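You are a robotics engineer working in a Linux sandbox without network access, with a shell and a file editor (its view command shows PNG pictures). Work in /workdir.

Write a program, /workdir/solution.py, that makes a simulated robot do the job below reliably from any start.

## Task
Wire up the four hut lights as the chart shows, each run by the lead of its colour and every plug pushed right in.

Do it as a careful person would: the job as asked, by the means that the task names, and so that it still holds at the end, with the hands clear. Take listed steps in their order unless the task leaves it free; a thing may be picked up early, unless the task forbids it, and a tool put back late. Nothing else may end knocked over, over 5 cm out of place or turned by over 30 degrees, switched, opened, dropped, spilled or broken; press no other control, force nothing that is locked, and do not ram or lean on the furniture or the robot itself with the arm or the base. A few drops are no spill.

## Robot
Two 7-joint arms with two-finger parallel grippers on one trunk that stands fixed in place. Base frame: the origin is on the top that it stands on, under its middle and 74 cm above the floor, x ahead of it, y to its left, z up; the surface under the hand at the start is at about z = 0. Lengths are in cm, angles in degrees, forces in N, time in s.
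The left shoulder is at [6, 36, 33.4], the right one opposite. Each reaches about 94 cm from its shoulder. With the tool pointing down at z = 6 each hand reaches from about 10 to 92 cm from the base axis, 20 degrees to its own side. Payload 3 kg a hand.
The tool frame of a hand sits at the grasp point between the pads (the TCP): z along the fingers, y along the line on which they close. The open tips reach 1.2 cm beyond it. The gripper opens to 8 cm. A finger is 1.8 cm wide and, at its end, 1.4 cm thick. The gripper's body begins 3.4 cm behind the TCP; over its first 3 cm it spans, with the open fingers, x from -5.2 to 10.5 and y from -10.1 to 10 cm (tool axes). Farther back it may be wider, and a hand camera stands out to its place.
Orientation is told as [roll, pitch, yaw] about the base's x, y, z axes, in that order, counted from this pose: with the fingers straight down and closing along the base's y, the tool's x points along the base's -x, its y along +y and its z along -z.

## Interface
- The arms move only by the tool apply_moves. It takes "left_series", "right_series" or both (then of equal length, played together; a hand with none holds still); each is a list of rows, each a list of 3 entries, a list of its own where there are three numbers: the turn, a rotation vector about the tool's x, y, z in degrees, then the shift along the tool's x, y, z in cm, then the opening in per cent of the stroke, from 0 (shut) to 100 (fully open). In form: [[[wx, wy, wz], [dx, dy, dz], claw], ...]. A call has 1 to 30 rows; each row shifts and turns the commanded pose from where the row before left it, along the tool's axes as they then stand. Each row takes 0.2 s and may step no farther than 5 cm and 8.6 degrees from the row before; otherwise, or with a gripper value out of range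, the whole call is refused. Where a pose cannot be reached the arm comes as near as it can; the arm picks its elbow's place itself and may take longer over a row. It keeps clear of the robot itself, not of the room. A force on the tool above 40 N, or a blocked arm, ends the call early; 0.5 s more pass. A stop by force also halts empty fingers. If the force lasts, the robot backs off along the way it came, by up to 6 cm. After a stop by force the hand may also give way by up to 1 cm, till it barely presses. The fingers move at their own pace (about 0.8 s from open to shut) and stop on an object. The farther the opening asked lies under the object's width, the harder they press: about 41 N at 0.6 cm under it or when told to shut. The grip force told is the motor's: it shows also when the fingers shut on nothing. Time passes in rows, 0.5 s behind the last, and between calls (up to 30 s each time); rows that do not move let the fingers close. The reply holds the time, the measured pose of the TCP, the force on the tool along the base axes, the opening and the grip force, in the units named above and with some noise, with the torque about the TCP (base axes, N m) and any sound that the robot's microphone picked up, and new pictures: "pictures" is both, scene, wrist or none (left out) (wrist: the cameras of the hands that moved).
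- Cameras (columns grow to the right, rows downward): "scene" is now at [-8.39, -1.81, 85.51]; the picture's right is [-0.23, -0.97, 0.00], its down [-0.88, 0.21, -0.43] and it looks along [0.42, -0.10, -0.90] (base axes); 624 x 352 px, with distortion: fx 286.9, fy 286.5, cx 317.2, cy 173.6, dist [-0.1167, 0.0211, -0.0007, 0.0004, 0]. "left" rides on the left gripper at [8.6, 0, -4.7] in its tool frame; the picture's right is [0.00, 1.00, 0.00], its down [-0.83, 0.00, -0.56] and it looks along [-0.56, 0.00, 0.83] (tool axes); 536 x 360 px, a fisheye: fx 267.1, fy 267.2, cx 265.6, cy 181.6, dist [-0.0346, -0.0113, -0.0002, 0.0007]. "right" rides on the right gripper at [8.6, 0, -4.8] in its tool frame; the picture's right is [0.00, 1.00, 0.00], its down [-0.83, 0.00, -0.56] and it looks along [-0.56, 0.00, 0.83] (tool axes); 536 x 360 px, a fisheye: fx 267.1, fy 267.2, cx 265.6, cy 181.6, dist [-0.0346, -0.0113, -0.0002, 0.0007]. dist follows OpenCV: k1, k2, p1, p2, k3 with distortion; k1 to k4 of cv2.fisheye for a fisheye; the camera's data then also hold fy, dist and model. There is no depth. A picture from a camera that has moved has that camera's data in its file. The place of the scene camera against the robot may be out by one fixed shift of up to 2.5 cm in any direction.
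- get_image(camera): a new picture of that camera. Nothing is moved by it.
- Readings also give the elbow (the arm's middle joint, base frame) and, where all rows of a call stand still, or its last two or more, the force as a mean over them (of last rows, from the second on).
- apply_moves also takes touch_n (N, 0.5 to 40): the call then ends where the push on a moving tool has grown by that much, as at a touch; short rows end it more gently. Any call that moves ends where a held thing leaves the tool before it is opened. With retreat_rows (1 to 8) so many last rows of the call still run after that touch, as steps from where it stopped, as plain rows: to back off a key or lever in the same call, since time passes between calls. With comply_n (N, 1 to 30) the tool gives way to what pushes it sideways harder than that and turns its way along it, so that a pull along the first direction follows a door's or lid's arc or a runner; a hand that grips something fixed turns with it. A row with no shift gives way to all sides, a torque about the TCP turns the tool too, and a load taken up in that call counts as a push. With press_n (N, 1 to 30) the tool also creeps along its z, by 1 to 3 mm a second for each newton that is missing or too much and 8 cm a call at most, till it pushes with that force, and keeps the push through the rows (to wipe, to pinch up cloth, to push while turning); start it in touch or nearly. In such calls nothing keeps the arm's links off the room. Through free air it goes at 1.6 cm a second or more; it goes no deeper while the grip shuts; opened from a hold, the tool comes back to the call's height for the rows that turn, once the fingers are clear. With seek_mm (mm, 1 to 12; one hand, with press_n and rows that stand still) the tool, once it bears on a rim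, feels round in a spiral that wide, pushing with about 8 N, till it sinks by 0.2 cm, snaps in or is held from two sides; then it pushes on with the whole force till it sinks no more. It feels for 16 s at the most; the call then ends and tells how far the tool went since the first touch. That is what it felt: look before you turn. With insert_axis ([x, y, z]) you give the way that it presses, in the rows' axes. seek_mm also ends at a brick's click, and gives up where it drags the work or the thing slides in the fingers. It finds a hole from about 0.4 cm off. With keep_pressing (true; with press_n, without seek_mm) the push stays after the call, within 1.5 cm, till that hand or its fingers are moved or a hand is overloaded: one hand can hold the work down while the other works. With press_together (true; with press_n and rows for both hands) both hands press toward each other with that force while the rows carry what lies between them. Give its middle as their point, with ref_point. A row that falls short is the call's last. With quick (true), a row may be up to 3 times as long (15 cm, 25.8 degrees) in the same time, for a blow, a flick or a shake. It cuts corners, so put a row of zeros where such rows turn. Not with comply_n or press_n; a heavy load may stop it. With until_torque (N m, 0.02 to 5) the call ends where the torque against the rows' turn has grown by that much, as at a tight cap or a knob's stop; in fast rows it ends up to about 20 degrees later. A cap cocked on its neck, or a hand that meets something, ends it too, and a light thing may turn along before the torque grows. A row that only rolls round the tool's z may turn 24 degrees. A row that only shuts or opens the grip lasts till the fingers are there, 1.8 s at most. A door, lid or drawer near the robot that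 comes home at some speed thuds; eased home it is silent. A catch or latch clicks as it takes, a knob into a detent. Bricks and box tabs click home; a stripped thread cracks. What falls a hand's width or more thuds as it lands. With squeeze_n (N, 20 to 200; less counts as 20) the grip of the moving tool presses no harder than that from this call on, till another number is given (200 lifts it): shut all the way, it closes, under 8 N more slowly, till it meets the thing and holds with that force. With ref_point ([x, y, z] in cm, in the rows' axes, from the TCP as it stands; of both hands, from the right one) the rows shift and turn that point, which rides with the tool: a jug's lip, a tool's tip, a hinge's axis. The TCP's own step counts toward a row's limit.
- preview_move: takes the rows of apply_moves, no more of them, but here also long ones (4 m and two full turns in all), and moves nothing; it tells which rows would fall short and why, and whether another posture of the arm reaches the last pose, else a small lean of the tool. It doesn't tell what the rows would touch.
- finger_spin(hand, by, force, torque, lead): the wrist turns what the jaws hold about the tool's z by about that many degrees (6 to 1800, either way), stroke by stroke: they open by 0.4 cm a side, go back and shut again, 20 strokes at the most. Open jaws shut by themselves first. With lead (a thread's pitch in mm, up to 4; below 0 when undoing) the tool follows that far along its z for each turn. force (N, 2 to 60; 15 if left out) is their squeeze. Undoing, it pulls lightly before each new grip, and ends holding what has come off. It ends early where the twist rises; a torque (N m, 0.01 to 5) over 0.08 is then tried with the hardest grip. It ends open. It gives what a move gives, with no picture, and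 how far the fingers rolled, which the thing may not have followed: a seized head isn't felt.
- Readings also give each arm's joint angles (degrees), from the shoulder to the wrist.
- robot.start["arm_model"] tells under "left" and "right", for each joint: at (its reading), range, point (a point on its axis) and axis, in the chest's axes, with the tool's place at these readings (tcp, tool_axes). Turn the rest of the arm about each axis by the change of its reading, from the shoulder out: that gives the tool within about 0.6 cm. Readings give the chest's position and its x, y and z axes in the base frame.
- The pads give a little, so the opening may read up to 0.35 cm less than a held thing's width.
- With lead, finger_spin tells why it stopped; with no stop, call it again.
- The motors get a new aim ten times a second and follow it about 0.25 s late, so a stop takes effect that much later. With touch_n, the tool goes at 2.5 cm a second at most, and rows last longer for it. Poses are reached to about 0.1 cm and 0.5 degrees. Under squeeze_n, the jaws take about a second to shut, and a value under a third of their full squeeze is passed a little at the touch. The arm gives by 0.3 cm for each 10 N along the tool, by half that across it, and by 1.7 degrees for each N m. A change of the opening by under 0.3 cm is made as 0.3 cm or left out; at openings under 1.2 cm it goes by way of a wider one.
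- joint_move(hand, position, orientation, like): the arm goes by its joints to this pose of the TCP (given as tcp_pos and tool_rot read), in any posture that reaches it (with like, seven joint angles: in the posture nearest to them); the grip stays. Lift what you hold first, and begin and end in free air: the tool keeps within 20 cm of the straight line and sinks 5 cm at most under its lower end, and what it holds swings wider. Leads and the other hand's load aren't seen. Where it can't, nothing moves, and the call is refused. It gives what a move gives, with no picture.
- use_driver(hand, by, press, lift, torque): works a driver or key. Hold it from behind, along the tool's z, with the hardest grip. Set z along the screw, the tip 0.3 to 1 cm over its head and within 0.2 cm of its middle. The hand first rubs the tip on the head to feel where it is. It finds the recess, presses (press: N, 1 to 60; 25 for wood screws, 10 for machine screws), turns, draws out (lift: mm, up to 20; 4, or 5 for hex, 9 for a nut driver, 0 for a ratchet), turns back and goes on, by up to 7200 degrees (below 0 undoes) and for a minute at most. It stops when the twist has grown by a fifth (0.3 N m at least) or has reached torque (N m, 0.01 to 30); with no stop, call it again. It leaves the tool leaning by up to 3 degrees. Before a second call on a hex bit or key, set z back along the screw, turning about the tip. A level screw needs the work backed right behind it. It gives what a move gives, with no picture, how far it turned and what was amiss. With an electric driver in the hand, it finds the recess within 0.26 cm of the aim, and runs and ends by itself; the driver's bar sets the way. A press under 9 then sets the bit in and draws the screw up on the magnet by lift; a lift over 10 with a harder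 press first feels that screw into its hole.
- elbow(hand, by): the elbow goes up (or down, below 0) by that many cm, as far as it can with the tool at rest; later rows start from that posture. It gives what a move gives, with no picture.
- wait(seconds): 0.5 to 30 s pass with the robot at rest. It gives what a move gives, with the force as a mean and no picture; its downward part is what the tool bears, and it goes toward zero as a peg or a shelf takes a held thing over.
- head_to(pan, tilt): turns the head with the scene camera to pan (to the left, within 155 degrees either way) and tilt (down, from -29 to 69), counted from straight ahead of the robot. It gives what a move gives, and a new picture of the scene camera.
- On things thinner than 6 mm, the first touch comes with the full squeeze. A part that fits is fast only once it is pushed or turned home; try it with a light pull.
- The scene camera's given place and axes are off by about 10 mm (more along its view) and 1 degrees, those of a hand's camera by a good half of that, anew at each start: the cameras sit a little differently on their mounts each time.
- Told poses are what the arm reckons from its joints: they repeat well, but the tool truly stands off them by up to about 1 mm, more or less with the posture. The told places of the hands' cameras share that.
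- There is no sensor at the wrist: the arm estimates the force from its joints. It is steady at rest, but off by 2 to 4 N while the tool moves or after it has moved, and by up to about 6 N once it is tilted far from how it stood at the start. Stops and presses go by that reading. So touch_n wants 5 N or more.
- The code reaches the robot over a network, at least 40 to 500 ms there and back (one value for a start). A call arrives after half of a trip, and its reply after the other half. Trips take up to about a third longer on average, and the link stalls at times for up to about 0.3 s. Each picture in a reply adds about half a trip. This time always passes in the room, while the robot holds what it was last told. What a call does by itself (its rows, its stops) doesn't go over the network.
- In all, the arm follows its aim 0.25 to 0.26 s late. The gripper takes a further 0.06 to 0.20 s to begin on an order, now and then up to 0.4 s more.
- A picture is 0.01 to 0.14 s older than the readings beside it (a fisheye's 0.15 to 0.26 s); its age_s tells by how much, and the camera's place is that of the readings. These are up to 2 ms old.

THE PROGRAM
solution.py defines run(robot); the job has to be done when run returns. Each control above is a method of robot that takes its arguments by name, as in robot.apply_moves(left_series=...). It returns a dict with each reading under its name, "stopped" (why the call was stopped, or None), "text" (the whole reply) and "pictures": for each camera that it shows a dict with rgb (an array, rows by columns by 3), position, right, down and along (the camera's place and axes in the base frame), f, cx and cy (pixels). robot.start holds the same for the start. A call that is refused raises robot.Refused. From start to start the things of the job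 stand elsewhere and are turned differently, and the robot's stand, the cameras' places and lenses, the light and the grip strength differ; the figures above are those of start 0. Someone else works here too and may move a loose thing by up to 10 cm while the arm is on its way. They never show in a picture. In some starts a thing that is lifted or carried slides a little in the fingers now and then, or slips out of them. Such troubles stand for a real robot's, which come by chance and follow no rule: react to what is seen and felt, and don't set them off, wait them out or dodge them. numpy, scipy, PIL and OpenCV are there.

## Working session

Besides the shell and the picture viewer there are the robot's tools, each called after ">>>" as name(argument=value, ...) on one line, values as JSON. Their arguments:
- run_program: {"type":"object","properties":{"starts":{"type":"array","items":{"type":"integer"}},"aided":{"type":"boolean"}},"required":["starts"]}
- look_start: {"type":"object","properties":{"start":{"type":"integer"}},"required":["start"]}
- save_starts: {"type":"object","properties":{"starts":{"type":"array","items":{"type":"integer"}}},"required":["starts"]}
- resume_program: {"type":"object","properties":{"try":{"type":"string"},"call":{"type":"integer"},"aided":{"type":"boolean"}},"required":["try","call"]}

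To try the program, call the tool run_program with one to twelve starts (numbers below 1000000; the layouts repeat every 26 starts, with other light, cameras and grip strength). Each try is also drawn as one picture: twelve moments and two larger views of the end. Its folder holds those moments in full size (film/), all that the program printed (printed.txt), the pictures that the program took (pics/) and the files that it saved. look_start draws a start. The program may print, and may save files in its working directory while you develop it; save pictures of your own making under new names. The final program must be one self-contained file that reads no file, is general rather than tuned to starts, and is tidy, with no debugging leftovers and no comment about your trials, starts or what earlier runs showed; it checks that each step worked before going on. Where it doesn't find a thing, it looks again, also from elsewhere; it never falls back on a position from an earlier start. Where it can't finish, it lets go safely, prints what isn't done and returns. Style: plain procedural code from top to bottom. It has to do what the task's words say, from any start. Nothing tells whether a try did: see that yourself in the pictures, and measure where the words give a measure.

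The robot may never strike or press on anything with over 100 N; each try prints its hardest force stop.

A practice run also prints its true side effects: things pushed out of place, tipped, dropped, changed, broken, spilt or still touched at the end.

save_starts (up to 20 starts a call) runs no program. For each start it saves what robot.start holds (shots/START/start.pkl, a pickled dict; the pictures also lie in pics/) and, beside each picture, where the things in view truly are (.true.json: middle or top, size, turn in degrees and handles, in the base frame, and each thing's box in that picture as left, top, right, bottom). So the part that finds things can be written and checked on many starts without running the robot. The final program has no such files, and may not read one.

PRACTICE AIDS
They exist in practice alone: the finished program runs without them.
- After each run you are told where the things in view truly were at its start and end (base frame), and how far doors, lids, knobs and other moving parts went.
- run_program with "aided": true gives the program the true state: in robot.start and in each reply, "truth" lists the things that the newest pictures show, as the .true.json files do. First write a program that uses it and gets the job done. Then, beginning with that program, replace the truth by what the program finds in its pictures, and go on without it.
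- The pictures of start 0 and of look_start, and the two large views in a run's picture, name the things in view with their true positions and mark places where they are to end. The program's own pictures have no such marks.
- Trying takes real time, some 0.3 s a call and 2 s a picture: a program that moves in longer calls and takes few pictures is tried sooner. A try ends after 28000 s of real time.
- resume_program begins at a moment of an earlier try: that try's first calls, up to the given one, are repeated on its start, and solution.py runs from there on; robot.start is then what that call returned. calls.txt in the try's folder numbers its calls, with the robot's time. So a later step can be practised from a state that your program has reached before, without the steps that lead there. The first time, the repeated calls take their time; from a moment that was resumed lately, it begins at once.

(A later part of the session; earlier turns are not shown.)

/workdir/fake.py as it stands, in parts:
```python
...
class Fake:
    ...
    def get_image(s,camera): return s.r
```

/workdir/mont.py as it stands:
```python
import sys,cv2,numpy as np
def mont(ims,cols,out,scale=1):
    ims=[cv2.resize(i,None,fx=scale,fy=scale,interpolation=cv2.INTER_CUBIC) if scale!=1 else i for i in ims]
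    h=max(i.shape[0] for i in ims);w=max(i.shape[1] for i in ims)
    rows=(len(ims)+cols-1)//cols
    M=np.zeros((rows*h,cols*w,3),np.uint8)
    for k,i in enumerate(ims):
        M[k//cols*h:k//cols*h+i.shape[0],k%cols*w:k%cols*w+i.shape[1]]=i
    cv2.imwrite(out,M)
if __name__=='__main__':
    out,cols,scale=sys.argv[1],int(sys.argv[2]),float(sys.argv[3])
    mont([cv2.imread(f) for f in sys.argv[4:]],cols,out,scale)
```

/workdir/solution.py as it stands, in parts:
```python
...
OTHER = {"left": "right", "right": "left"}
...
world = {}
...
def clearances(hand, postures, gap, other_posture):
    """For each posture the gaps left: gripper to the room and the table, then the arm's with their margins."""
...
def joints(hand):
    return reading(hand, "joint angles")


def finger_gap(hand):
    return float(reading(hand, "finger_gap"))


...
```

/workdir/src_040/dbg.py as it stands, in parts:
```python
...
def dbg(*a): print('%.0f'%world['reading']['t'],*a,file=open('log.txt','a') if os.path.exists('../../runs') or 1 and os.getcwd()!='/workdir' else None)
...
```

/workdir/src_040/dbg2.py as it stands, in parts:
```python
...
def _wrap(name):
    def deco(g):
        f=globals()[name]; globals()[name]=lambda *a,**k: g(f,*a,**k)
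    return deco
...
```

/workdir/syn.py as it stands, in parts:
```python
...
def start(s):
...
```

```bash
cd /workdir && cat lg.sh; cat src/dbg.py src/dbg2.py; sh lg.sh runs/040_start61114 "." 260 | awk '$1>=480 && $1<=600'
```

```text
f=$1/log.txt; [ -f $f ] || f=$1/printed.txt
grep -v "stop .* \(the force on the tool changed\|it sank and bears\)" $f | sed 's/array(//g; s/np.float64//g; s/  */ /g' | grep -E "${2:-TURN|SETBACK|came|passed its|stopped}" | cut -c1-${3:-150}


# ---- debugging helpers
import pickle, time, os
np.set_printoptions(precision=2, suppress=True, linewidth=200)
NSNAP=[0]
def dbg(*a): print('%.0f'%world['reading']['t'],*a,file=open('log.txt','a') if os.path.exists('../../runs') or 1 and os.getcwd()!='/workdir' else None)
def dump(name,x):
    pickle.dump(x,open(f'd{NSNAP[0]:03d}_{name}.pkl','wb')); NSNAP[0]+=1
def snap(robot,cam,name=''):
    r=robot.get_image(camera=cam)
    return r
def st(h,tag=''):
    r=world['reading']
    print(tag,'t',r['t'],h,r[h+'_tcp_pos'],r[h+'_tool_rot'],'F',r[h+'_contact_force'],'gap',r[h+'_finger_gap'],[l[:110] for l in r['text'].split('\n') if not l.startswith(('t:','left_','right_','chest','head','left joints','right joints'))])
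def slim(v): return {k:x for k,x in v.items()}
def say_way(turn,way,cpu):
    G=way["grip"];P=G["plug"]
    dbg("TURN",turn,P["colour"],P["middle"][:2].round(1),round(P["yaw"]),way["hand"],way["socket"] or "tow %s %s to %s"%(G["part"],G["point"][:2].round(1),way["spot"][:2].round(1)),"turn",round(wrap(G["yaw"]-P["yaw"])),"tilt",G["tilt"],"tips",G["tips"],"cost %.2f cpu %.1f"%(way["cost"],cpu))
def save_turn(turn,table,way):
    pickle.dump({'views':world['raw'],'world':{k:v for k,v in world.items() if k not in('reading','socket postures','raw')},'reading':{k:v for k,v in world['reading'].items() if k!='pictures'}},open(f'turn{turn:02d}.pkl','wb'))
    cv2.imwrite(f'turn{turn:02d}.png',draw_turn(turn,table,way))
def draw_turn(turn,table,way):
    PAL=np.zeros((256,3),np.uint8);PAL[:]=(90,60,90);PAL[0]=(235,235,235);PAL[1]=(0,0,230);PAL[2]=(0,190,240);PAL[3]=(0,170,0);PAL[4]=(230,80,0);PAL[5]=(0,0,0)
    im=PAL[table['marks']][::-1,::-1].copy(); g=table['grid'][-1,-1]
    def px(p): return (int((g[1]-p[1])/CELL),int((g[0]-p[0])/CELL))
    for p in table['plugs']: cv2.arrowedLine(im,px(p['middle']),px(p['middle']+4*heading(p['yaw'])),(255,0,255),1,tipLength=.2)
    if way:
        G=way['grip']
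        cv2.line(im,px(G['point']+3*heading(G['yaw']+90)),px(G['point']-3*heading(G['yaw']+90)),(255,255,0),2)
        cv2.line(im,px(G['point']),px(at_socket(way['socket']) if way['socket'] else way['spot']),(160,160,0),1)
    im=im[20:-50].copy()
    cv2.putText(im,str(turn),(4,22),0,.8,(0,255,255),2)
    return im
WIRING={'green': ('green hut', '4'), 'blue': ('blue hut', '2'), 'black': ('cells', 'IN'), 'yellow': ('yellow hut', '1'), 'red': ('red hut', '3')}
world['wiring']=WIRING

# ---- debug wrappers
def _wrap(name):
    def deco(g):
        f=globals()[name]; globals()[name]=lambda *a,**k: g(f,*a,**k)
    return deco
TURN=[0]
@_wrap('play')
def _(f,robot,hand,rows,**o):
    r=f(robot,hand,rows,**o)
    if r['stopped']: dbg('stop',hand,r['stopped'][:150])
    if 'press_n' in o: dbg('seek' if 'seek_mm' in o else 'straighten',o['press_n'],tool_pose(hand)[0],finger_gap(hand),reading(hand,'contact_force'),'SNAP'*('heard: snap' in r['text']))
    elif len(rows)==1 and world['opening'][hand]==0: dbg('shut',finger_gap(hand),tool_pose(hand)[0])
    return r
@_wrap('survey')
def _(f,robot,turn,behind,alongs):
    TURN[0]=turn; V=f(robot,turn,behind,alongs); world['raw']=V if len(alongs)==4 else world['raw']+V
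    if len(alongs)==2: dbg('WIDE',len(V))
    return V
@_wrap('choose_step')
def _(f,table):
    t0=time.process_time(); way=f(table); save_turn(TURN[0],table,way)
    if way: say_way(TURN[0],way,time.process_time()-t0)
    return way
@_wrap('refit')
def _(f,plug,view,b):
    dump('hover',(view,{k:v for k,v in plug.items() if k!='view'})); r=f(plug,view,b); dbg('hover fit',r); return r
@_wrap('press_again')
def _(f,robot,name):
    dbg('press again',name); f(robot,name); dbg('pressed',name,name in world['seated'])
@_wrap('press_all')
def _(f,robot):
    save_turn(TURN[0],map_table(world['raw'],NEAR_END),None); dbg('PRESS ALL'); f(robot)
@_wrap('stand_clear')
def _(f,robot):
    if 'raw' in world: save_turn(TURN[0],map_table(world['raw'],NEAR_END),None)
    f(robot)
@_wrap('set_row')
def _(f,*a):
    if 'reading' in world and 't' in world['reading']: dbg('row',*a)
    return f(*a)
def _init(self,*a): dbg('SETBACK',*a); Exception.__init__(self,*a)
Setback.__init__=_init
481 seek 20 [ 36.82 -38.46 3.52] 1.22 [-1.5 0. -2. ] 
484 straighten 16 [ 36.84 -38.43 3.53] 1.22 [-15.8 -0.5 -2.6] 
487 straighten 16 [ 36.86 -38.35 3.54] 1.22 [-15.9 -4.2 -4.2] 
490 straighten 20 [ 37.1 -38.33 3.58] 1.22 [-19.4 -4.4 -1.4] 
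492 straighten 20 [ 37.12 -38.33 3.58] 1.22 [-19.9 -4.3 4.5] 
495 straighten 20 [ 37.14 -38.34 3.41] 1.22 [-20. 0.2 15.8] 
498 straighten 20 [ 37.15 -38.35 3.39] 1.22 [-19.4 -3.5 15. ] 
501 straighten 25 [ 37.15 -38.34 3.38] 1.22 [-23.6 -7.3 11. ] 
502 shut 1.23 [ 37.09 -38.31 3.39]
503 shut 1.22 [ 37.02 -38.31 3.48]
504 stop left stopped in row 2 (left hand): the held thing left the tool; the commanded pose is now the measured one
504 SETBACK it did not go in
520 TURN 8 green [27.3 8. ] 90 right tow cord [ 26.6 -10.1] to [17.5 23.6] turn -8 tilt 8 tips -0.05 cost 0.14 cpu 4.9
542 shut 0.26 [ 26.62 -10.34 1.38]
547 SETBACK the right arm was stopped on its way
573 TURN 9 green [24. 7.7] 102 right tow cord [26.6 -6.5] to [17.5 20.6] turn -14 tilt 8 tips -0.05 cost -0.98 cpu 1.6
587 shut 0.26 [26.64 -6.68 1.35]
```

```bash
cd /workdir && sh lg.sh runs/040_start61118 "." 260 | awk '$1>=720 && $1<=840'; grep -l "stopped on its way" runs/*/printed.txt; cat src/p1_kin.py
```

```text
737 hover fit ([-0.04, -0. , -0. ]), 0.0)
743 shut 1.67 [36.01 41.05 1.65]
743 SETBACK the fingers did not get it
761 TURN 13 black [36.7 41.7] 62 right cells turn -20 tilt 12 tips 0.33 cost 3.19 cpu 1.2
771 hover fit ([-0.02, -0.06, -0. ]), 0.0)
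777 shut 1.22 [36.47 41.34 1.7 ]
786 SETBACK the right arm was stopped on its way
810 TURN 14 black [37.6 41.5] 76 right tow plug [37.6 41.5] to [23.5 19.5] turn 160 tilt -12 tips 0.33 cost 4.02 cpu 0.9
822 hover fit ([-0.14, -0.08, 0. ]), 0.0)
829 shut 1.24 [37.37 41.26 1.75]
# ---------------------------------------------------------------- arm geometry

TOOL_DOWN = np.diag([-1.0, 1.0, -1.0])
SHOULDER = {"left": np.array([6.0, 36.0, 33.4]), "right": np.array([6.0, -36.0, 33.4])}
JOINT_SIGN = {"left": np.array([-1.0, 1, -1, 1, -1, 1, -1]), "right": np.ones(7)}
MIRROR = {"left": np.array([1.0, -1, 1]), "right": np.ones(3)}
JOINT_MIN = np.array([-164.0, -99, -164, 6, -164, -33, -209])
JOINT_MAX = np.array([164.0, 99, 164, 174, 164, 179, 119])
PARK = {"left": np.array([-25.0, -50, 0, 140, 0, 90, -20]), "right": np.array([0.0, -60, 0, 110, 0, 60, 0])}
UPPER_ARM, FOREARM, WRIST = np.array([[8.25, 0, 31.6], [-8.25, 0, 38.4], [-8.8, 0, 20.7]])

# Balls that wrap the right arm: link, x, y, z in that link's frame, radius. The left arm is its mirror image.
ARM_BALLS = np.array([
    (0, 0, 0, -33, 8.0), (0, 0, 0, -25, 7.0), (0, 0, 0, -16, 6.3), (0, 0, 0, -8, 6.5), (1, 0, -6, 0, 6.5),
    (1, 0, 6, 0, 6.5), (2, 0, 0, 8, 6.3), (2, 0, 0, 15, 6.3), (2, 0, 0, 22, 6.3), (2, 4, 3, 27, 6.3),
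    (3, 0, -5.5, 0, 6.3), (3, 0, 5.5, 0, 6.3), (3, -4, -3, 4, 6.3), (4, 0, 0, -31, 6.2), (4, 0, 0, -26, 6.2),
    (4, 0, 0, -21, 6.2), (4, 0, 6, -17, 4.5), (4, 0, 8, -12, 3.8), (4, 0, 8, -7, 4.0), (4, 0, 8, 0, 5.2),
    (4, 0, 3, 0, 5.2), (5, 0, -1, 0, 5.3), (5, -8.8, 0, -4, 4.8), (5, -8.8, 0, 0, 4.8), (5, -8.8, 0, 6, 4.5),
    (6, 0, 5.5, -13, 3.3), (6, 0, -5.5, -13, 3.3)])
ARM_LINKS = ARM_BALLS[:, 0].astype(int)
FIXED_BALLS, WRIST_BALLS = 6, 17

# Balls that wrap the gripper's body, the block on its front and the camera at its back.
HAND_BALLS = np.array(
    [(x, y, -4.4, 1.0) for x in (-1.2, 1.2) for y in np.linspace(-9.1, 9.1, 13)]
    + [(0, y, z, 2.3) for y in np.linspace(-8, 8, 5) for z in (-6, -9)]
    + [(-4.9, y, z, 0.3) for y in (-1.4, 0, 1.4) for z in (-4.4, -5.8, -7.3)]
    + [(-3.6, 0, -5.8, 1.6), (8.8, 0, -6.0, 1.8), (5, 0, -7.5, 1.0)])


def hand_balls(gap):
    """The gripper's balls with its fingers open by gap."""
    finger = [(x, y, z, 0.1) for x in (-0.8, 0.8) for y in (0.1, 1.3) for z in (1.1, -0.6)] + [(0, 1.7, -2.5, 1.1)]
    both = [(x, side * (y + gap / 2), z, r) for side in (-1, 1) for x, y, z, r in finger]
    return np.vstack([HAND_BALLS, both])


def tool_axes(yaw, tilt=0.0, roll=0.0):
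    """Fingers down, the camera behind them as seen along yaw, the hand leaning back by tilt."""
    return Rotation.from_euler("ZXY", [yaw, roll, -tilt], degrees=True).as_matrix() @ TOOL_DOWN


def turn_about(axis, angles):
    """Rotation matrices about y (axis 1) or z (axis 2); angles in radians."""
    i, j = (axis + 1) % 3, (axis + 2) % 3
    m = np.zeros((len(angles), 3, 3))
    m[:, axis, axis] = 1
    m[:, i, i] = m[:, j, j] = np.cos(angles)
    m[:, j, i] = np.sin(angles)
    m[:, i, j] = -m[:, j, i]
    return m


def link_frames(hand, postures):
    """Axes and origins of the seven links for each posture; the last link is the tool."""
    angles = np.radians(np.atleast_2d(postures) * JOINT_SIGN[hand])
    axes = [turn_about(2, angles[:, 0])]
    for i in range(1, 7):
        axes.append(axes[-1] @ turn_about(1 if i % 2 else 2, angles[:, i]))
    shoulder = np.tile(SHOULDER[hand], (len(angles), 1))
    elbow = shoulder + axes[2] @ UPPER_ARM
    wrist = elbow + axes[3] @ FOREARM
    origins = [shoulder, shoulder, shoulder, elbow, wrist, wrist, wrist + axes[5] @ WRIST]
    return np.stack(axes, 1), np.stack(origins, 1)


def postures_for(hand, position, axes, step=2.0):
    """All postures that put the tool at this pose, sampled over the last joint."""
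    q7 = np.radians(np.arange(JOINT_MIN[6], JOINT_MAX[6], step)) * JOINT_SIGN[hand][6]
    link6 = axes @ turn_about(2, -q7)
    reach = position - link6 @ WRIST - SHOULDER[hand]
    upper, fore = np.linalg.norm(UPPER_ARM), np.linalg.norm(FOREARM)
    cos4 = ((reach ** 2).sum(1) - upper ** 2 - fore ** 2) / (2 * upper * fore)
    q4 = np.arccos(np.clip(cos4, -1, 1)) + np.arctan(UPPER_ARM[0] / UPPER_ARM[2]) - np.arctan(FOREARM[0] / FOREARM[2])
    in4, in6 = turn_about(1, -q4) @ UPPER_ARM + FOREARM, np.einsum("nji,nj->ni", link6, reach)
    sin5 = -in6[:, 1] / in4[:, 0]
    keep = np.tile(np.flatnonzero((abs(cos4) < 1) & (abs(sin5) < 1)), 2)
    q7, link6, q4, in4, in6, q5 = q7[keep], link6[keep], q4[keep], in4[keep], in6[keep], np.arcsin(sin5[keep])
    q5[len(keep) // 2:] = np.pi - q5[len(keep) // 2:]
    q6 = np.arctan2(in4[:, 0] * np.cos(q5), in4[:, 2]) - np.arctan2(in6[:, 0], in6[:, 2])
    m = link6 @ turn_about(1, -q6) @ turn_about(2, -q5) @ turn_about(1, -q4)
    q1, q3 = np.arctan2(m[:, 1, 2], m[:, 0, 2]), np.arctan2(m[:, 2, 1], -m[:, 2, 0])
    q2 = np.arccos(np.clip(m[:, 2, 2], -1, 1))
    found = np.vstack([np.stack([q1, q2, q3, q4, q5, q6, q7], 1),
                       np.stack([q1 + np.pi, -q2, q3 + np.pi, q4, q5, q6, q7], 1)])
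    found = (np.degrees(found) * JOINT_SIGN[hand] - JOINT_MIN) % 360 + JOINT_MIN
    return found[(found <= JOINT_MAX).all(1)]


def arm_balls(hand, postures, gap):
    """Middles (posture, ball, xyz) and radii of the balls of the arm and then of its gripper."""
    axes, origins = link_frames(hand, postures)
    gripper = hand_balls(gap)
    arm = origins[:, ARM_LINKS] + np.einsum("nbij,bj->nbi", axes[:, ARM_LINKS], ARM_BALLS[:, 1:4] * MIRROR[hand])
    tool = origins[:, 6, None] + gripper[:, :3] @ axes[:, 6].transpose(0, 2, 1)
    return np.concatenate([arm, tool], 1), np.concatenate([ARM_BALLS[:, 4], gripper[:, 3]])


# ---------------------------------------------------------------- room to move

# Balls that wrap the trunk: its foot, the plate on that, and the pole that leans back.
TRUNK_BALLS = np.array([(0, 0, 2, 6.5), (4, 0, 9.5, 4.0), (-5, 0, 9.5, 6.0)]
                       + [(-0.17 * (z - 10), 0, z, 3.5) for z in range(10, 90, 5)])
POSTS = np.vstack([TRUNK_BALLS] + [np.c_[SHOULDER[hand] + ARM_BALLS[:3, 1:4], ARM_BALLS[:3, 4]] for hand in HANDS])

# How far one arm keeps off each ball of the other arm's base.
BASE_MARGINS = 4.0, 3.5, 2.5, 0.0, 1.5, 1.5


def block(middle, yaw, size):
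    """An upright box as an obstacle."""
    return np.array([*middle, yaw, *np.asarray(size) / 2], float)


def box_distance(points, boxes):
    """Distance from each point to the nearest of these boxes; below zero inside."""
    axes = turn_about(2, np.radians(-boxes[:, 3]))
    local = np.float32(axes) @ np.float32(points).reshape(-1, 3).T - np.float32(axes @ boxes[:, :3, None])
    outside = abs(local) - np.float32(boxes[:, 4:, None])
    distances = np.sqrt((np.maximum(outside, 0) ** 2).sum(1)) + np.minimum(outside.max(1), 0)
    return distances.min(0).reshape(points.shape[:-1])


def ball_distance(middles, radii, others, other_radii):
    """For each posture, the least gap between two sets of balls."""
    middles, others = np.float32(middles), np.float32(others)
    square = ((middles ** 2).sum(-1)[..., None, :] + (others ** 2).sum(-1)[..., None]
              - 2 * others @ np.swapaxes(middles, -1, -2))
    return ((np.sqrt(abs(square)) - np.float32(other_radii)[:, None]).min(-2) - radii).min(-1)


def hand_room(position, axes, gap, things=()):
    """How far the gripper at this pose stays off the row, the walls, the robot's fixed parts and these things."""
    balls = hand_balls(gap)
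    middles, radii = position + balls[:, :3] @ axes.T, balls[:, 3]
    return min((box_distance(middles, np.vstack([world["blocks"], *things])) - radii).min(),
               ball_distance(middles, radii, POSTS[:, :3], POSTS[:, 3]) - 1.5)


def clearances(hand, postures, gap, other_posture):
    """For each posture the gaps left: gripper to the room and the table, then the arm's with their margins."""
    postures = np.atleast_2d(postures)
    middles, radii = arm_balls(hand, postures, gap)
    other, other_radii = arm_balls(OTHER[hand], other_posture, 8.0)
    other_radii += np.r_[BASE_MARGINS, np.full(len(other_radii) - FIXED_BALLS, 4.0)]
    count = len(ARM_BALLS)
    room = box_distance(middles[:, FIXED_BALLS:], world["blocks"]) - radii[FIXED_BALLS:]
    far, far_radii = middles[:, WRIST_BALLS:], radii[WRIST_BALLS:]
    return np.stack([
        room[:, count - FIXED_BALLS:].min(1),
        (middles[:, count:, 2] - radii[count:]).min(1),
        room[:, :count - FIXED_BALLS].min(1) - 2.0,
        ball_distance(middles, radii, TRUNK_BALLS[:, :3], TRUNK_BALLS[:, 3]) - 2.5,
        ball_distance(far, far_radii, middles[:, :FIXED_BALLS + 2], radii[:FIXED_BALLS + 2]) - 3.0,
        ball_distance(middles[:, FIXED_BALLS:], radii[FIXED_BALLS:], other[0], other_radii),
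        (np.minimum(postures - JOINT_MIN, JOINT_MAX - postures).min(1) - 1.5) / 2.5,
        np.linalg.norm(postures[:, None] - world["refused"][hand], axis=-1).min(1) / 5 - 4], 1)


def good_postures(hand, poses, gap):
    """Postures at the first pose that also serve the later ones, each with a cost that grows near obstacles."""
    start = last = postures_for(hand, *poses[0])
    cost = np.zeros(len(start))
    for k, pose in enumerate(poses):
        if k and len(start):
            there = postures_for(hand, *pose)
            if not len(there):
                return start[:0], cost[:0]
            apart = np.linalg.norm(last[:, None] - there, axis=-1)
            keep = apart.min(1) < 25 + 6 * np.linalg.norm(pose[0] - poses[k - 1][0])
            start, cost, last = start[keep], cost[keep], there[apart.argmin(1)[keep]]
        if not len(start):
            break
        gaps = clearances(hand, last, gap, PARK[OTHER[hand]])[:, 2:]
        keep = gaps.min(1) > 0
        start, cost, last = start[keep], np.maximum(cost, np.exp(-gaps / 2).sum(1))[keep], last[keep]
    return start, cost + np.maximum(abs(start[:, 2]) - 50, 0) / 80 + np.maximum(15 - start[:, 5], 0) / 40


def off_line(points, corners):
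    """How far each point lies from the line through these corners."""
    legs, offsets = np.diff(corners, axis=0), points[:, None] - corners[:-1]
    shares = np.clip((offsets * legs).sum(-1) / ((legs ** 2).sum(-1) + 1e-6), 0, 1)
    return np.linalg.norm(offsets - shares[..., None] * legs, axis=-1).min(1)


def bend_path(path, shortfall):
    """Bend a path between its ends, so that it is short and lacks no room."""
    count, path, pull = len(path) - 2, path.copy(), 0.02
    chain = pull * np.kron(2 * np.eye(count) - np.eye(count, k=1) - np.eye(count, k=-1), np.eye(7))
    for _ in range(18):
        nudged = path[1:-1] + np.vstack([np.zeros(7), np.eye(7) * 0.2])[:, None]
        tries = 2 * np.maximum(shortfall(nudged.reshape(-1, 7)), 0).reshape(8, count, -1)
        if tries[0].max() < 1.0:
            break
        slope = ((tries[1:] - tries[0]) / 0.2).transpose(1, 0, 2)
        normal = block_diag(*(slope @ slope.transpose(0, 2, 1) + 0.01 * np.eye(7))) + chain
        downhill = (slope @ tries[0][..., None])[..., 0] - pull * np.diff(path, 2, axis=0)
        step = np.linalg.solve(normal, downhill.ravel()).reshape(count, 7)
        path[1:-1] = np.clip(path[1:-1] - step / max(1, abs(step).max() / 12), JOINT_MIN + 1, JOINT_MAX - 1)
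    return path


def sweep(start, end):
    """Postures close together on the straight way between two."""
    return np.linspace(start, end, int(abs(end - start).max() / 3) + 3)


def corner_cuts(path, allowed):
    """The postures of a path at which the arm has to change its course; None where even a step isn't allowed."""
    route, i = [], 0
    while i < len(path) - 1:
        j = i
        while j < len(path) - 1 and allowed(sweep(path[i], path[j + 1])):
            j += 1
        if j == i:
            return None
        route.append(path[j])
        i = j
    return route


def lacking(hand, ends, gap, other_posture, height):
    """A measure of how far postures fall short of room to travel in; near an end that has little, less is asked."""
    def room(postures):
        return clearances(hand, postures, gap, other_posture) - [2.0, height, 2.0, 1.5, 1.0, 3.0, 0, 0]

    def lack(postures, spare, rise):
        away = np.linalg.norm(postures[:, None] - ends, axis=-1)
        return np.minimum((at_ends - 0.3 + rise * away[..., None]).min(1), spare) - room(postures)

    at_ends = room(ends)
    return lack


def tool_places(hand, postures):
    return link_frames(hand, postures)[1][:, 6]


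def plan_path(hand, corners, gap, other_posture):
    """The postures to pass on a clear way from the first corner to the last, or None."""
    def allowed(postures):
        tool = tool_places(hand, postures)
        return (off_line(tool, tool[[0, -1]]).max() < 12 and tool[:, 2].min() > min(tool[0, 2], tool[-1, 2]) - 3
                and lack(postures, 0.0, 0.02).max() < 0)

    lack = lacking(hand, corners[[0, -1]], gap, other_posture, 7.0)
    along = np.r_[0, np.cumsum(abs(np.diff(corners, axis=0)).max(1) + 1e-6)]
    span = np.linalg.norm(np.diff(tool_places(hand, corners[[0, -1]]), axis=0))
    shares = np.linspace(0, along[-1], int(max(along[-1] / 12, span / 4)) + 3)
    path = np.stack([np.interp(shares, along, corners[:, j]) for j in range(7)], 1)
    for _ in range(2):
        path = bend_path(path, lambda postures: lack(postures, 1.5, 0.1))
        route = corner_cuts(path, allowed)
        if route or lack(path, 0.0, 0.02).max() > 0:
            return route
        path = (np.repeat(path, 2, axis=0)[1:] + np.repeat(path, 2, axis=0)[:-1]) / 2
    return None


def raised(hand, posture):
    """A posture near this one with the hand turned as it is, but well above the table and before the row."""
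    axes, origins = link_frames(hand, posture)
    behind, along = row_coordinates(origins[0, 6])
    aim = on_row(min(behind, -9), along, np.clip(origins[0, 6, 2], 22, 40))

    def misses(other):
        turned, moved = link_frames(hand, other)
        return np.r_[moved[0, 6] - aim, 6 * (turned - axes)[0, 6].ravel(), 0.04 * (other - posture)]

    low, high = JOINT_MIN + 6, JOINT_MAX - 6
    return least_squares(misses, np.clip(posture, low, high), bounds=(low - 1, high + 1), max_nfev=8).x


def plan_travel(hand, start, goals, costs, gap, other_posture, effort=8):
    """A route for the empty hand to one of the goal postures, the cheapest and nearest first; None if there is none."""
    picks = []
    for i in np.argsort(costs + np.linalg.norm(goals - start, axis=1) / 250):
        if len(picks) < 4 and all(abs(goals[i] - goal).max() > 25 for goal in picks):
            picks.append(goals[i])
    chance = np.random.default_rng(0)
    for attempt in range(effort):
        for goal in picks:
            corners = np.linspace(start, goal, 4)
            if attempt % 2:
                corners[1:3] = [raised(hand, start), raised(hand, goal)]
            corners[1:3] += attempt // 2 / 5 * chance.normal(0, 1, 7) * [30, 15, 30, 15, 50, 40, 50]
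            route = plan_path(hand, np.clip(corners, JOINT_MIN, JOINT_MAX), gap, other_posture)
            if route:
                return route
    return None


def carrying_room(hand, postures):
    """The clearances that are to spare while a lead is carried."""
    gaps = clearances(hand, postures.reshape(-1, 7), 1.4, PARK[OTHER[hand]]) - [2.2, 4.0, 1.5, 1.0, 0.3, 2.0, 0, 0]
    return gaps.reshape(*postures.shape[:-1], -1)


def carrying_postures(hand, point, side, axes, leash):
    """Postures with the hand near this point of a track and about so turned, and what their straying costs."""
    anchor, length, held_end, _ = leash
    postures, costs = [np.zeros((0, 7))], [np.zeros(0)]
    outward = unit((point - SHOULDER[hand]) * [1, 1, 0])
    leans = Rotation.from_rotvec([tuck * np.cross(UP, outward) + roll * outward
                                  for tuck in (0, 15, 30, -15) for roll in (0, -18, 18)], degrees=True).as_matrix()
    for aside, height, lean in itertools.product((0, -4, 4), (7, 11, 15), leans):
        place = point + aside * side + height * UP
        behind, along = row_coordinates(place)
        slack = length - np.linalg.norm(place + lean @ axes @ held_end - anchor)
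        if behind < max(along - ROW_END - 4, 0) - 4 and slack > 0:
            postures.append(postures_for(hand, place, lean @ axes, 8.0))
            costs.append(np.full(len(postures[-1]), abs(aside) / 20 + abs(height - 10) / 40 + 1 - lean[2, 2]))
    return np.vstack(postures), np.concatenate(costs)


def plan_carry(hand, starts, goals, leash):
    """The cheapest postures that lead from one of the starts to one of the goals along a track, low over the table."""
    ends = np.array([postures[costs.argmin()] for postures, costs in (starts, goals)])
    axes, (first, last) = link_frames(hand, ends)[0][:, 6], tool_places(hand, ends)
    track = [point for point in leash[3] if (point - first)[1] * (last - point)[1] > 0]
    corners = np.array([first, *track, last]) * [1, 1, 0]
    lengths = np.r_[0, np.cumsum(np.linalg.norm(np.diff(corners, axis=0), axis=1) + 1e-6)]
    turn = Rotation.from_matrix(axes[1] @ axes[0].T)
    shares = np.linspace(0, 1, int(max(lengths[-1] / 7, turn.magnitude() / 0.3)) + 3)
    points = np.stack([np.interp(shares * lengths[-1], lengths, corners[:, j]) for j in range(3)], 1)
    sides = unit(np.cross(UP, np.gradient(points, axis=0) + 1e-6))
    paths, totals = starts[0][:, None], starts[1]
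    for k in range(1, len(shares)):
        at_goal, turned = k == len(shares) - 1, (turn ** shares[k]).as_matrix() @ axes[0]
        postures, costs = goals if at_goal else carrying_postures(hand, points[k], sides[k], turned, leash)
        steps = cdist(paths[:, -1], postures)
        sums = totals[:, None] + np.where(steps < 55, (steps / 60) ** 2, np.inf)
        costs = costs + sums.min(0)
        best = [i for i in np.argsort(costs)[:400] if costs[i] < np.inf]
        if not best:
            return None
        paths = np.hstack([paths[sums.argmin(0)[best]], postures[best, None]])
        before, between, after = carrying_room(hand, np.linspace(paths[:, -2], paths[:, -1], 3))
        keep = (between > np.minimum(np.minimum(before, after), 0) - 0.5).all(1) & ((after > 0).all(1) | at_goal)
        paths, totals = paths[keep], (costs[best] + 0.2 * np.exp(-abs(after) / 1.5).sum(1))[keep]
        if not keep.any():
            return None
    return paths[totals.argmin()]


def carrying_route(hand, path):
    """The path of a carried lead, with only those stops that keep it on its track and clear of things."""
    def allowed(postures):
        room = carrying_room(hand, postures)
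        return (np.ptp(cdist(postures[[0, -1]], path).argmin(1)) < 2
                or ((room > np.minimum(room[[0, -1]].min(0), 0) - 0.3).all()
                    and off_line(tool_places(hand, postures), tool_places(hand, path)).max() < 3))

    return corner_cuts(path, allowed)
```

```bash
cd /workdir && awk '$2>=770 && $2<=800' runs/040_start61118/calls.txt; echo; awk '$2>=538 && $2<=560' runs/040_start61114/calls.txt; ls runs/040_start61118/pics | tail -5; ls runs/040_start61118/film; grep -h "stopped on its way" runs/*/log.txt | wc -l; grep "stopped on its way" runs/0[23]*/log.txt runs/04*/log.txt
```

```text
476 770.7 s wait
477 770.8 s get_image
478 773.5 s apply_moves
479 776.2 s apply_moves
480 777.4 s apply_moves
481 780.0 s apply_moves
482 782.6 s joint_move
483 784.1 s joint_move
484 785.4 s joint_move
485 786.5 s joint_move
486 788.5 s joint_move
487 790.2 s joint_move
488 791.8 s joint_move
489 794.2 s apply_moves
490 795.4 s apply_moves
491 796.7 s apply_moves
492 798.7 s joint_move
493 799.8 s wait
494 799.9 s get_image

329 538.9 s apply_moves
330 541.4 s apply_moves
331 542.4 s apply_moves
332 544.9 s apply_moves
333 547.1 s joint_move
334 548.9 s joint_move
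335 551.4 s apply_moves
336 552.6 s apply_moves
337 553.8 s apply_moves
338 557.3 s joint_move
339 558.4 s wait
340 558.5 s get_image
842_left.png
845_left.json
845_left.png
849_left.json
849_left.png
00_0s.png
01_40s.png
02_96s.png
03_141s.png
04_202s.png
05_319s.png
06_441s.png
07_687s.png
08_806s.png
09_943s.png
10_1162s.png
11_1296s.png
7
runs/022_start134/log.txt:185 SETBACK the left arm was stopped on its way
runs/030_start265/log.txt:185 SETBACK the left arm was stopped on its way
runs/030_start271/log.txt:120 SETBACK the left arm was stopped on its way
runs/031_start280/log.txt:136 SETBACK the left arm was stopped on its way
runs/039_start60050/log.txt:282 SETBACK the left arm was stopped on its way
runs/040_start61114/log.txt:547 SETBACK the right arm was stopped on its way
runs/040_start61118/log.txt:786 SETBACK the right arm was stopped on its way
```

```bash
cd /workdir && cat > ex_peek.py <<'E'
import numpy as np, cv2
def run(robot):
    print(robot.start.get('text'))
    print('stopped', robot.start.get('stopped'))
    for c in ('scene','left','right'):
        r=robot.get_image(camera=c)
E
cp ex_peek.py solution.py
```

```text
(no output)
```

>>> resume_program(try="040_start61118", call=485)

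```text
start 61118: the program ran to its end; ended at 805 s after 3 calls; force stops 1, the hardest at 40 N; side effects: black lead a is still touched; picture: runs/042_start61118/film.png
truly, at the start (base frame, cm): black lead middle [34.5, -24.7, 0.3]; black plug middle [35.8, 1.8, 0.7], turned 4.0 degrees; black plug middle [33.5, -51.3, 0.7], turned 178.0 degrees; yellow lead middle [30.3, -17.2, 0.4]; yellow plug middle [32.4, 9.2, 0.7], turned -4.0 degrees; yellow plug middle [28.8, -43.6, 0.7], turned -180.0 degrees; blue lead middle [30.8, -11.0, 0.4]; blue plug middle [31.4, 15.6, 0.7], turned 174.0 degrees; blue plug middle [29.8, -37.5, 0.7], turned -3.0 degrees; red lead middle [31.8, 2.0, 0.3]; red plug middle [28.9, 28.4, 0.7], turned -161.0 degrees; red plug middle [35.8, -24.4, 0.7], turned 39.0 degrees; green lead middle [20.5, -24.5, 0.3]; green plug middle [19.7, 2.2, 0.7], turned -4.0 degrees; green plug middle [21.5, -51.1, 0.7], turned -172.0 degrees; wiring chart middle [60.9, -20.2, 13.3], turned -96.0 degrees
truly, at the end (base frame, cm): black lead middle [23.8, 1.4, 1.3]; black plug middle [36.0, 2.0, 4.6], turned 92.0 degrees; black plug middle [37.6, -5.4, 2.5], turned -10.0 degrees; yellow lead middle [37.0, 71.1, 0.3]; yellow plug middle [40.3, 97.3, 0.7], turned -156.0 degrees; yellow plug middle [33.6, 44.9, 0.7], turned -9.0 degrees; blue lead middle [30.7, -21.4, 0.8]; blue plug middle [33.2, 4.5, 0.7], turned 160.0 degrees; blue plug middle [38.1, -43.5, 2.6], turned 93.0 degrees; red lead middle [33.6, 60.4, 0.3]; red plug middle [32.8, 87.0, 0.7], turned -179.0 degrees; red plug middle [35.8, 33.8, 0.7], turned 6.0 degrees; green lead middle [19.2, -25.4, 0.6]; green plug middle [20.4, -5.2, 0.7], turned 135.0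 degrees; green plug middle [38.1, -33.5, 2.5], turned -11.0 degrees; wiring chart middle [60.9, -20.2, 13.3], turned -96.0 degrees
t: 804.2
left_tcp_pos: [31.66, 47.93, 47.55]
left_tool_rot: [-0.1, 0.0, 5.1]
left_contact_force: [0.4, 1.3, 0.3]
left_moment: [0.02, -0.26, 0.18]
left_finger_gap: 2.4
left_gripper_force: 0.1
left_joint angles: [-25.1, -50.0, 0.0, 140.0, 0.1, 90.0, -20.0]
left_elbow: [-11.1, 28.01, 60.11]
right_tcp_pos: [35.11, 2.04, 6.02]
right_tool_rot: [-0.1, -12.1, 0.0]
right_contact_force: [-0.2, -0.1, -1.3]
right_moment: [-0.26, -0.16, 0.04]
right_finger_gap: 1.16
right_gripper_force: 43.1
right_joint angles: [46.8, 20.2, 2.6, 141.5, -44.6, 14.4, 92.1]
right_elbow: [18.5, -22.21, 60.19]
chest position: [-0.0, 0.01, 33.4]
chest axes: [[1.0, 0.0, 0.0], [0.0, 1.0, 0.0], [0.0, 0.0, 1.0]]
head pan, tilt: [-14.3, 63.7]
stops so far: 1, the hardest at 40 N
stopped None
```

```bash
cd /workdir && cp final_041.py solution.py && cat tm.sh && sh tm.sh runs/040_start61118 11 16 3 0.6 && sh lg.sh runs/040_start61118 "TURN|SETBACK" 160 | sed -n 8,22p
```

```text
d=$1; a=$2; b=$3; f=""; for i in $(seq $a $b); do p=$d/turn$(printf %02d $i).png; [ -f $p ] && f="$f $p"; done; python mont.py v/a.png ${4:-3} ${5:-0.8} $f
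442 TURN 7 blue [27.6 7.4] -107 right tow plug [27.6 7.4] to [ 27.5 -13.5] turn 0 tilt 8 tips 0.33 cost 1.53 cpu 0.6
488 TURN 8 blue [ 27.6 -13.4] -101 left blue hut turn 20 tilt 30 tips 0.12 cost 2.67 cpu 1.6
542 TURN 9 blue [ 27.9 -20. ] -147 left 2 turn 0 tilt 12 tips 0.33 cost 1.20 cpu 1.1
608 TURN 10 yellow [34.4 37.5] 81 left tow plug [34.4 37.5] to [40.4 95.5] turn 0 tilt -12 tips 0.33 cost 3.10 cpu 5.0
661 TURN 11 black [41.6 36.8] -97 left IN turn 0 tilt 12 tips 0.12 cost 1.30 cpu 1.8
718 TURN 12 black [36.3 41.4] 83 right cells turn -40 tilt 12 tips 0.33 cost 2.17 cpu 1.1
743 SETBACK the fingers did not get it
761 TURN 13 black [36.7 41.7] 62 right cells turn -20 tilt 12 tips 0.33 cost 3.19 cpu 1.2
786 SETBACK the right arm was stopped on its way
810 TURN 14 black [37.6 41.5] 76 right tow plug [37.6 41.5] to [23.5 19.5] turn 160 tilt -12 tips 0.33 cost 4.02 cpu 0.9
861 TURN 15 black [23.9 19.9] 44 right cells turn 0 tilt 12 tips 0.33 cost 2.08 cpu 0.6
922 TURN 16 yellow [21.7 15.5] -102 right 1 turn 0 tilt 12 tips 0.12 cost -0.08 cpu 1.5
981 TURN 17 yellow [35.9 38.9] 78 right yellow hut turn -40 tilt 30 tips 0.12 cost 2.53 cpu 0.8
1032 TURN 18 red [31.5 32.6] -88 right 3 turn -20 tilt 12 tips 0.12 cost 2.15 cpu 1.5
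1089 TURN 19 red [24.5 28.3] 83 right red hut turn 0 tilt 30 tips 0.12 cost 1.62 cpu 0.8
```

View /workdir/v/a.png

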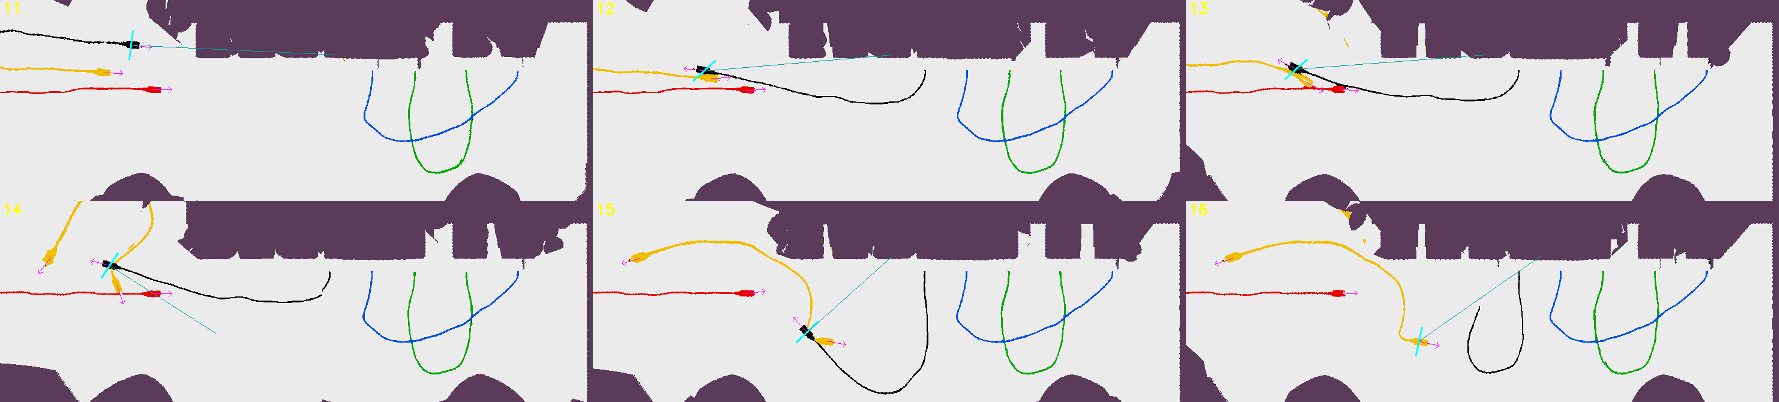

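```bash
cd /workdir && sh tm.sh runs/040_start61109 6 23 3 0.6
```

```text
(no output)
```

View /workdir/v/a.png

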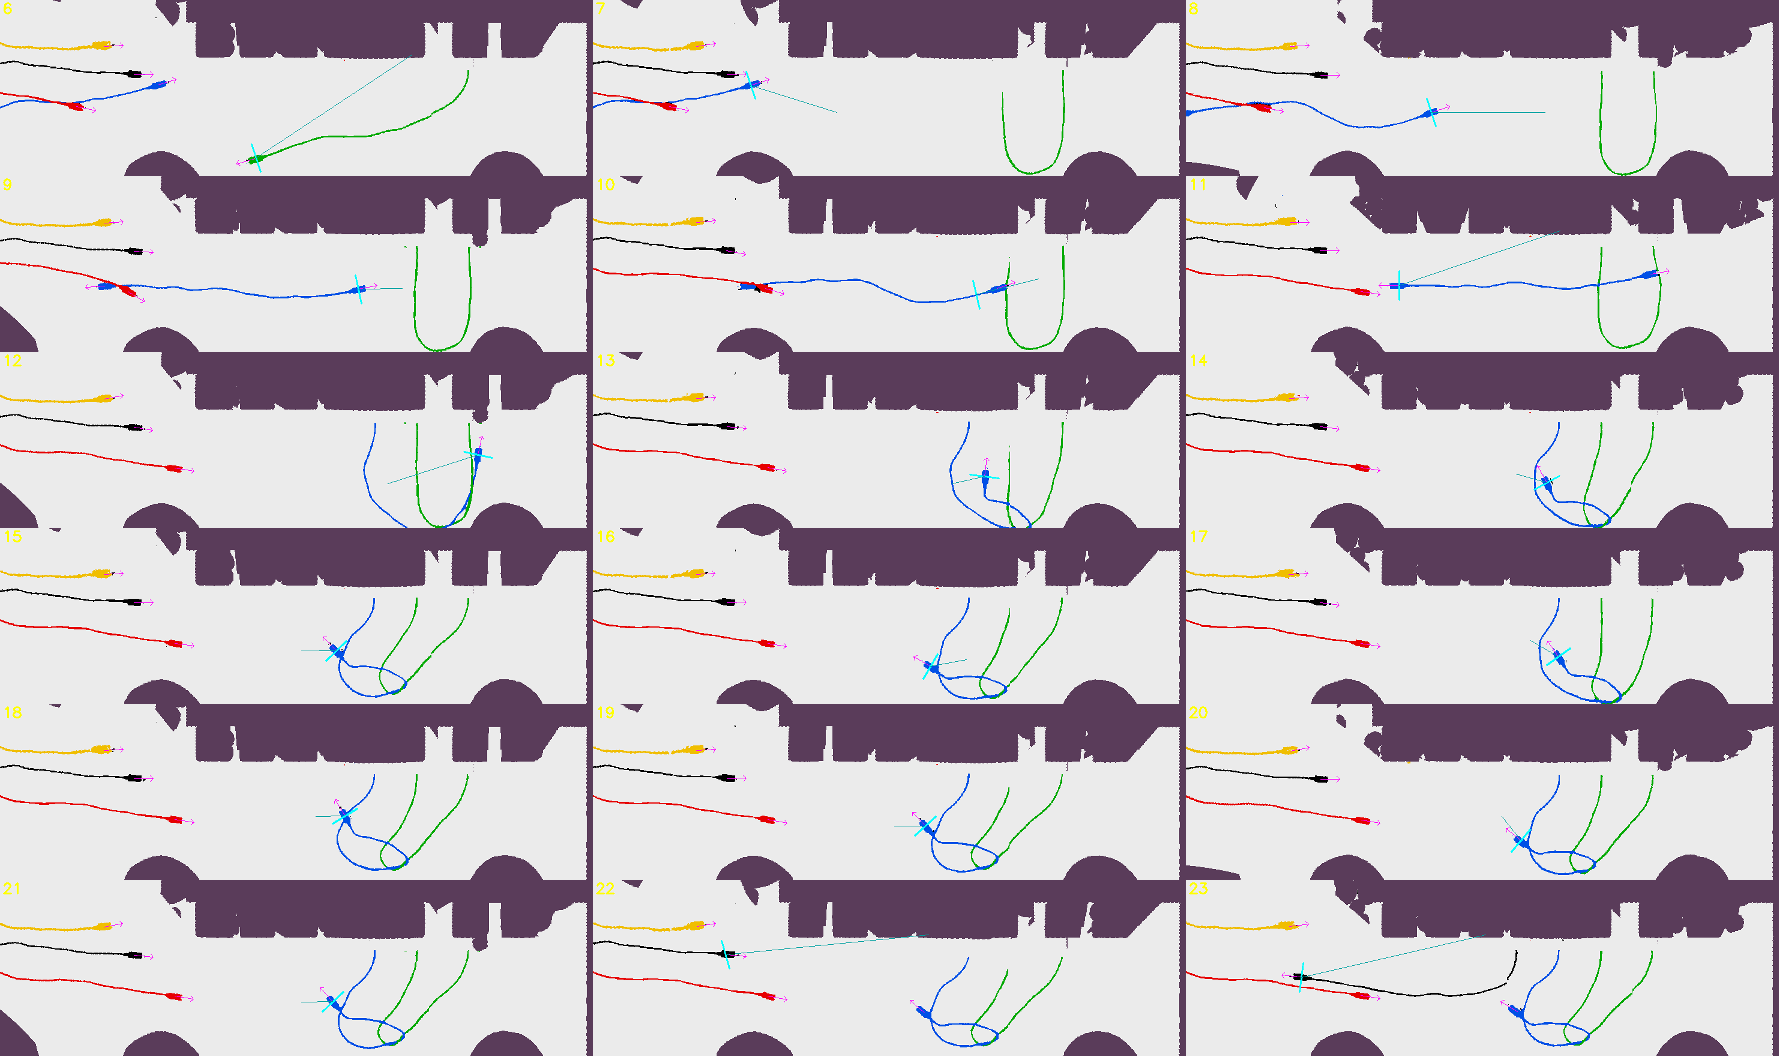

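```bash
cd /workdir && cat ex.py; cat >> src/dbg2.py <<'E'
@_wrap('follow')
def _(f,robot,hand,route):
    try: return f(robot,hand,route)
    except Setback:
        r=world['reading']
        dbg('JSTOP',hand,r['stopped'][:140],'tcp',r[hand+'_tcp_pos'],'rot',r[hand+'_tool_rot'],'F',r[hand+'_contact_force'],'M',r[hand+'_moment'],'gap',r[hand+'_finger_gap'],'q',r[hand+'_joint angles'],'room',clearances(hand,joints(hand),finger_gap(hand),joints(OTHER[hand]))[0],[l for l in r['text'].split('\n') if 'heard' in l or 'stops so far' in l])
        for c in ('scene',hand):
            cv2.imwrite('jstop_%d_%s.png'%(r['t'],c),robot.get_image(camera=c)['pictures'][c]['rgb'][...,::-1])
        raise
E
sh mk.sh && python -c "import ast;ast.parse(open('solution.py').read())" && sed -n 1,114p src/p3_see.py
```

```text
# ---------------------------------------------------------------- cameras

CAMERA_PLACE, CAMERA_SLANT = np.array([8.6, 0.0, -4.75]), 34.3
HUES = {"red": 0.0, "yellow": 48.0, "green": 140.0, "blue": 215.0}


def camera_view(picture, error=np.zeros(6)):
    """A picture with its camera shifted and turned by the error of its mount."""
    axes = np.array([picture["right"], picture["down"], picture["along"]], float)
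    return dict(picture, place=picture["position"] + error[:3] @ axes,
                axes=Rotation.from_rotvec(error[3:], degrees=True).as_matrix() @ axes)


def take_view(robot, hand):
    """A new picture; the arm rests a moment first, as a picture is older than the pose told with it."""
    note(robot.wait(seconds=0.5))
    picture = note(robot.get_image(camera=hand))["pictures"][hand]
    return camera_view(dict(picture, hand=hand, tool=(*tool_pose(hand), finger_gap(hand))), world["mount"][hand])


def lens(view, off_axis):
    """How far from the picture's middle, in focal lengths, a ray at this angle (radians) lands."""
    k = view["dist"]
    if view["model"] == "fisheye":
        return off_axis * np.polyval([k[3], k[2], k[1], k[0], 1], off_axis ** 2)
    slope = np.tan(np.minimum(off_axis, 1.2))
    return slope * np.polyval([k[4], k[1], k[0], 1], slope ** 2)


def to_pixels(view, points):
    local = (points - view["place"]) @ view["axes"].T
    across = np.hypot(local[..., 0], local[..., 1]) + 1e-9
    scale = lens(view, np.minimum(np.arctan2(across, local[..., 2]), 1.6)) / across
    return local[..., :2] * scale[..., None] * [view["f"], view["fy"]] + [view["cx"], view["cy"]]


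def to_rays(view, pixels):
    flat = (pixels - np.array([view["cx"], view["cy"]])) / [view["f"], view["fy"]]
    radius = np.linalg.norm(flat, axis=-1, keepdims=True) + 1e-9
    angles = np.linspace(0, 1.5, 600)
    angle = np.interp(radius, lens(view, angles), angles)
    return np.concatenate([flat / radius * np.sin(angle), np.cos(angle)], -1) @ view["axes"]


def sample(view, points, image=None, outside=0):
    """What the picture (or an image made from it) shows at a grid of points."""
    pixels = to_pixels(view, points).astype(np.float32)
    return cv2.remap(view["rgb"] if image is None else image, pixels[..., 0], pixels[..., 1], cv2.INTER_LINEAR,
                     borderValue=outside)


def level_grid(xs, ys, z):
    return np.stack(np.broadcast_arrays(xs[:, None], ys, z), -1)


def looking_pose(target, yaw, slant, distance):
    """The tool pose from which the hand's camera looks at target along yaw, slant degrees off straight down."""
    axes = tool_axes(yaw, slant - CAMERA_SLANT)
    sight = heading(yaw) * np.sin(np.radians(slant)) - UP * np.cos(np.radians(slant))
    return target - distance * sight - axes @ CAMERA_PLACE, axes


def look_at(robot, hand, target, yaw, slant, distance, leeway=1.0):
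    """Take a picture of target from about this direction, wherever the arm is at ease."""
    goals, costs = [], []
    for turn, tip, farther in ((0, 0, 0), (12, 0, 0), (-12, 0, 0), (0, -12, 2), (25, -6, 2), (-25, -6, 2),
                               (0, -20, 5), (45, -10, 3), (-45, -10, 3)):
        pose = looking_pose(target, yaw + turn * leeway, slant + tip * (slant > 15), distance + farther)
        if hand_room(*pose, finger_gap(hand)) > 3:
            postures, cost = good_postures(hand, [pose], finger_gap(hand))
            goals.append(postures)
            costs.append(cost + abs(turn) / 100 + abs(tip) / 60)
            if len(cost) and cost.min() < 0.2:
                break
    if not goals:
        raise Setback("no room to look")
    travel(robot, hand, np.vstack(goals), np.concatenate(costs))
    return take_view(robot, hand)


def mount_error(views):
    """The shift and turn of a hand's camera that make rays to the same features in several views meet."""
    sift, found = cv2.SIFT_create(1500, contrastThreshold=0.02, enable_precise_upscale=True), []
    for view in views:
        grey = cv2.cvtColor(view["rgb"], cv2.COLOR_RGB2GRAY)
        grey = cv2.resize(grey, None, fx=2, fy=2, interpolation=cv2.INTER_CUBIC)
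        points, looks = sift.detectAndCompute(grey, None)
        pixels = np.array([point.pt for point in points]) / 2 - 0.25
        found.append((to_rays(dict(view, axes=np.eye(3)), pixels), looks))
    pairs = []
    for i in range(len(views)):
        for j in range(i):
            for best, second in cv2.BFMatcher().knnMatch(found[i][1], found[j][1], k=2):
                one, two = found[i][0][best.queryIdx], found[j][0][best.trainIdx]
                if best.distance < 0.72 * second.distance and np.linalg.norm(one - two) > 0.012:
                    pairs.append((i, j, *one, *two))
    pairs = np.array(pairs).reshape(-1, 8)

    def misses(error, pairs):
        cameras = [camera_view(view, error) for view in views]
        places, axes = np.array([c["place"] for c in cameras]), np.array([c["axes"] for c in cameras])
        i, j = pairs[:, :2].astype(int).T
        one, two = np.einsum("ni,nij->nj", pairs[:, 2:5], axes[i]), np.einsum("ni,nij->nj", pairs[:, 5:], axes[j])
        across = np.cross(one, places[j] - places[i]), np.cross(two, places[j] - places[i])
        pixels = views[0]["f"] * (across[0] * two).sum(1) / np.sqrt((across[0] ** 2 + across[1] ** 2).sum(1) + 1e-9)
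        return np.r_[pixels, 0.5 * error]

    error = np.zeros(6)
    for limit, scale in ((14, 3.0), (5, 1.0), (2, 0.4)):
        near = pairs[abs(misses(error, pairs)[:-6]) < limit]
        error = least_squares(misses, error, loss="cauchy", f_scale=scale, args=(near,)).x
    return error if (abs(misses(error, near)) < 0.8).sum() > 80 and abs(error).max() < 3 else None
```

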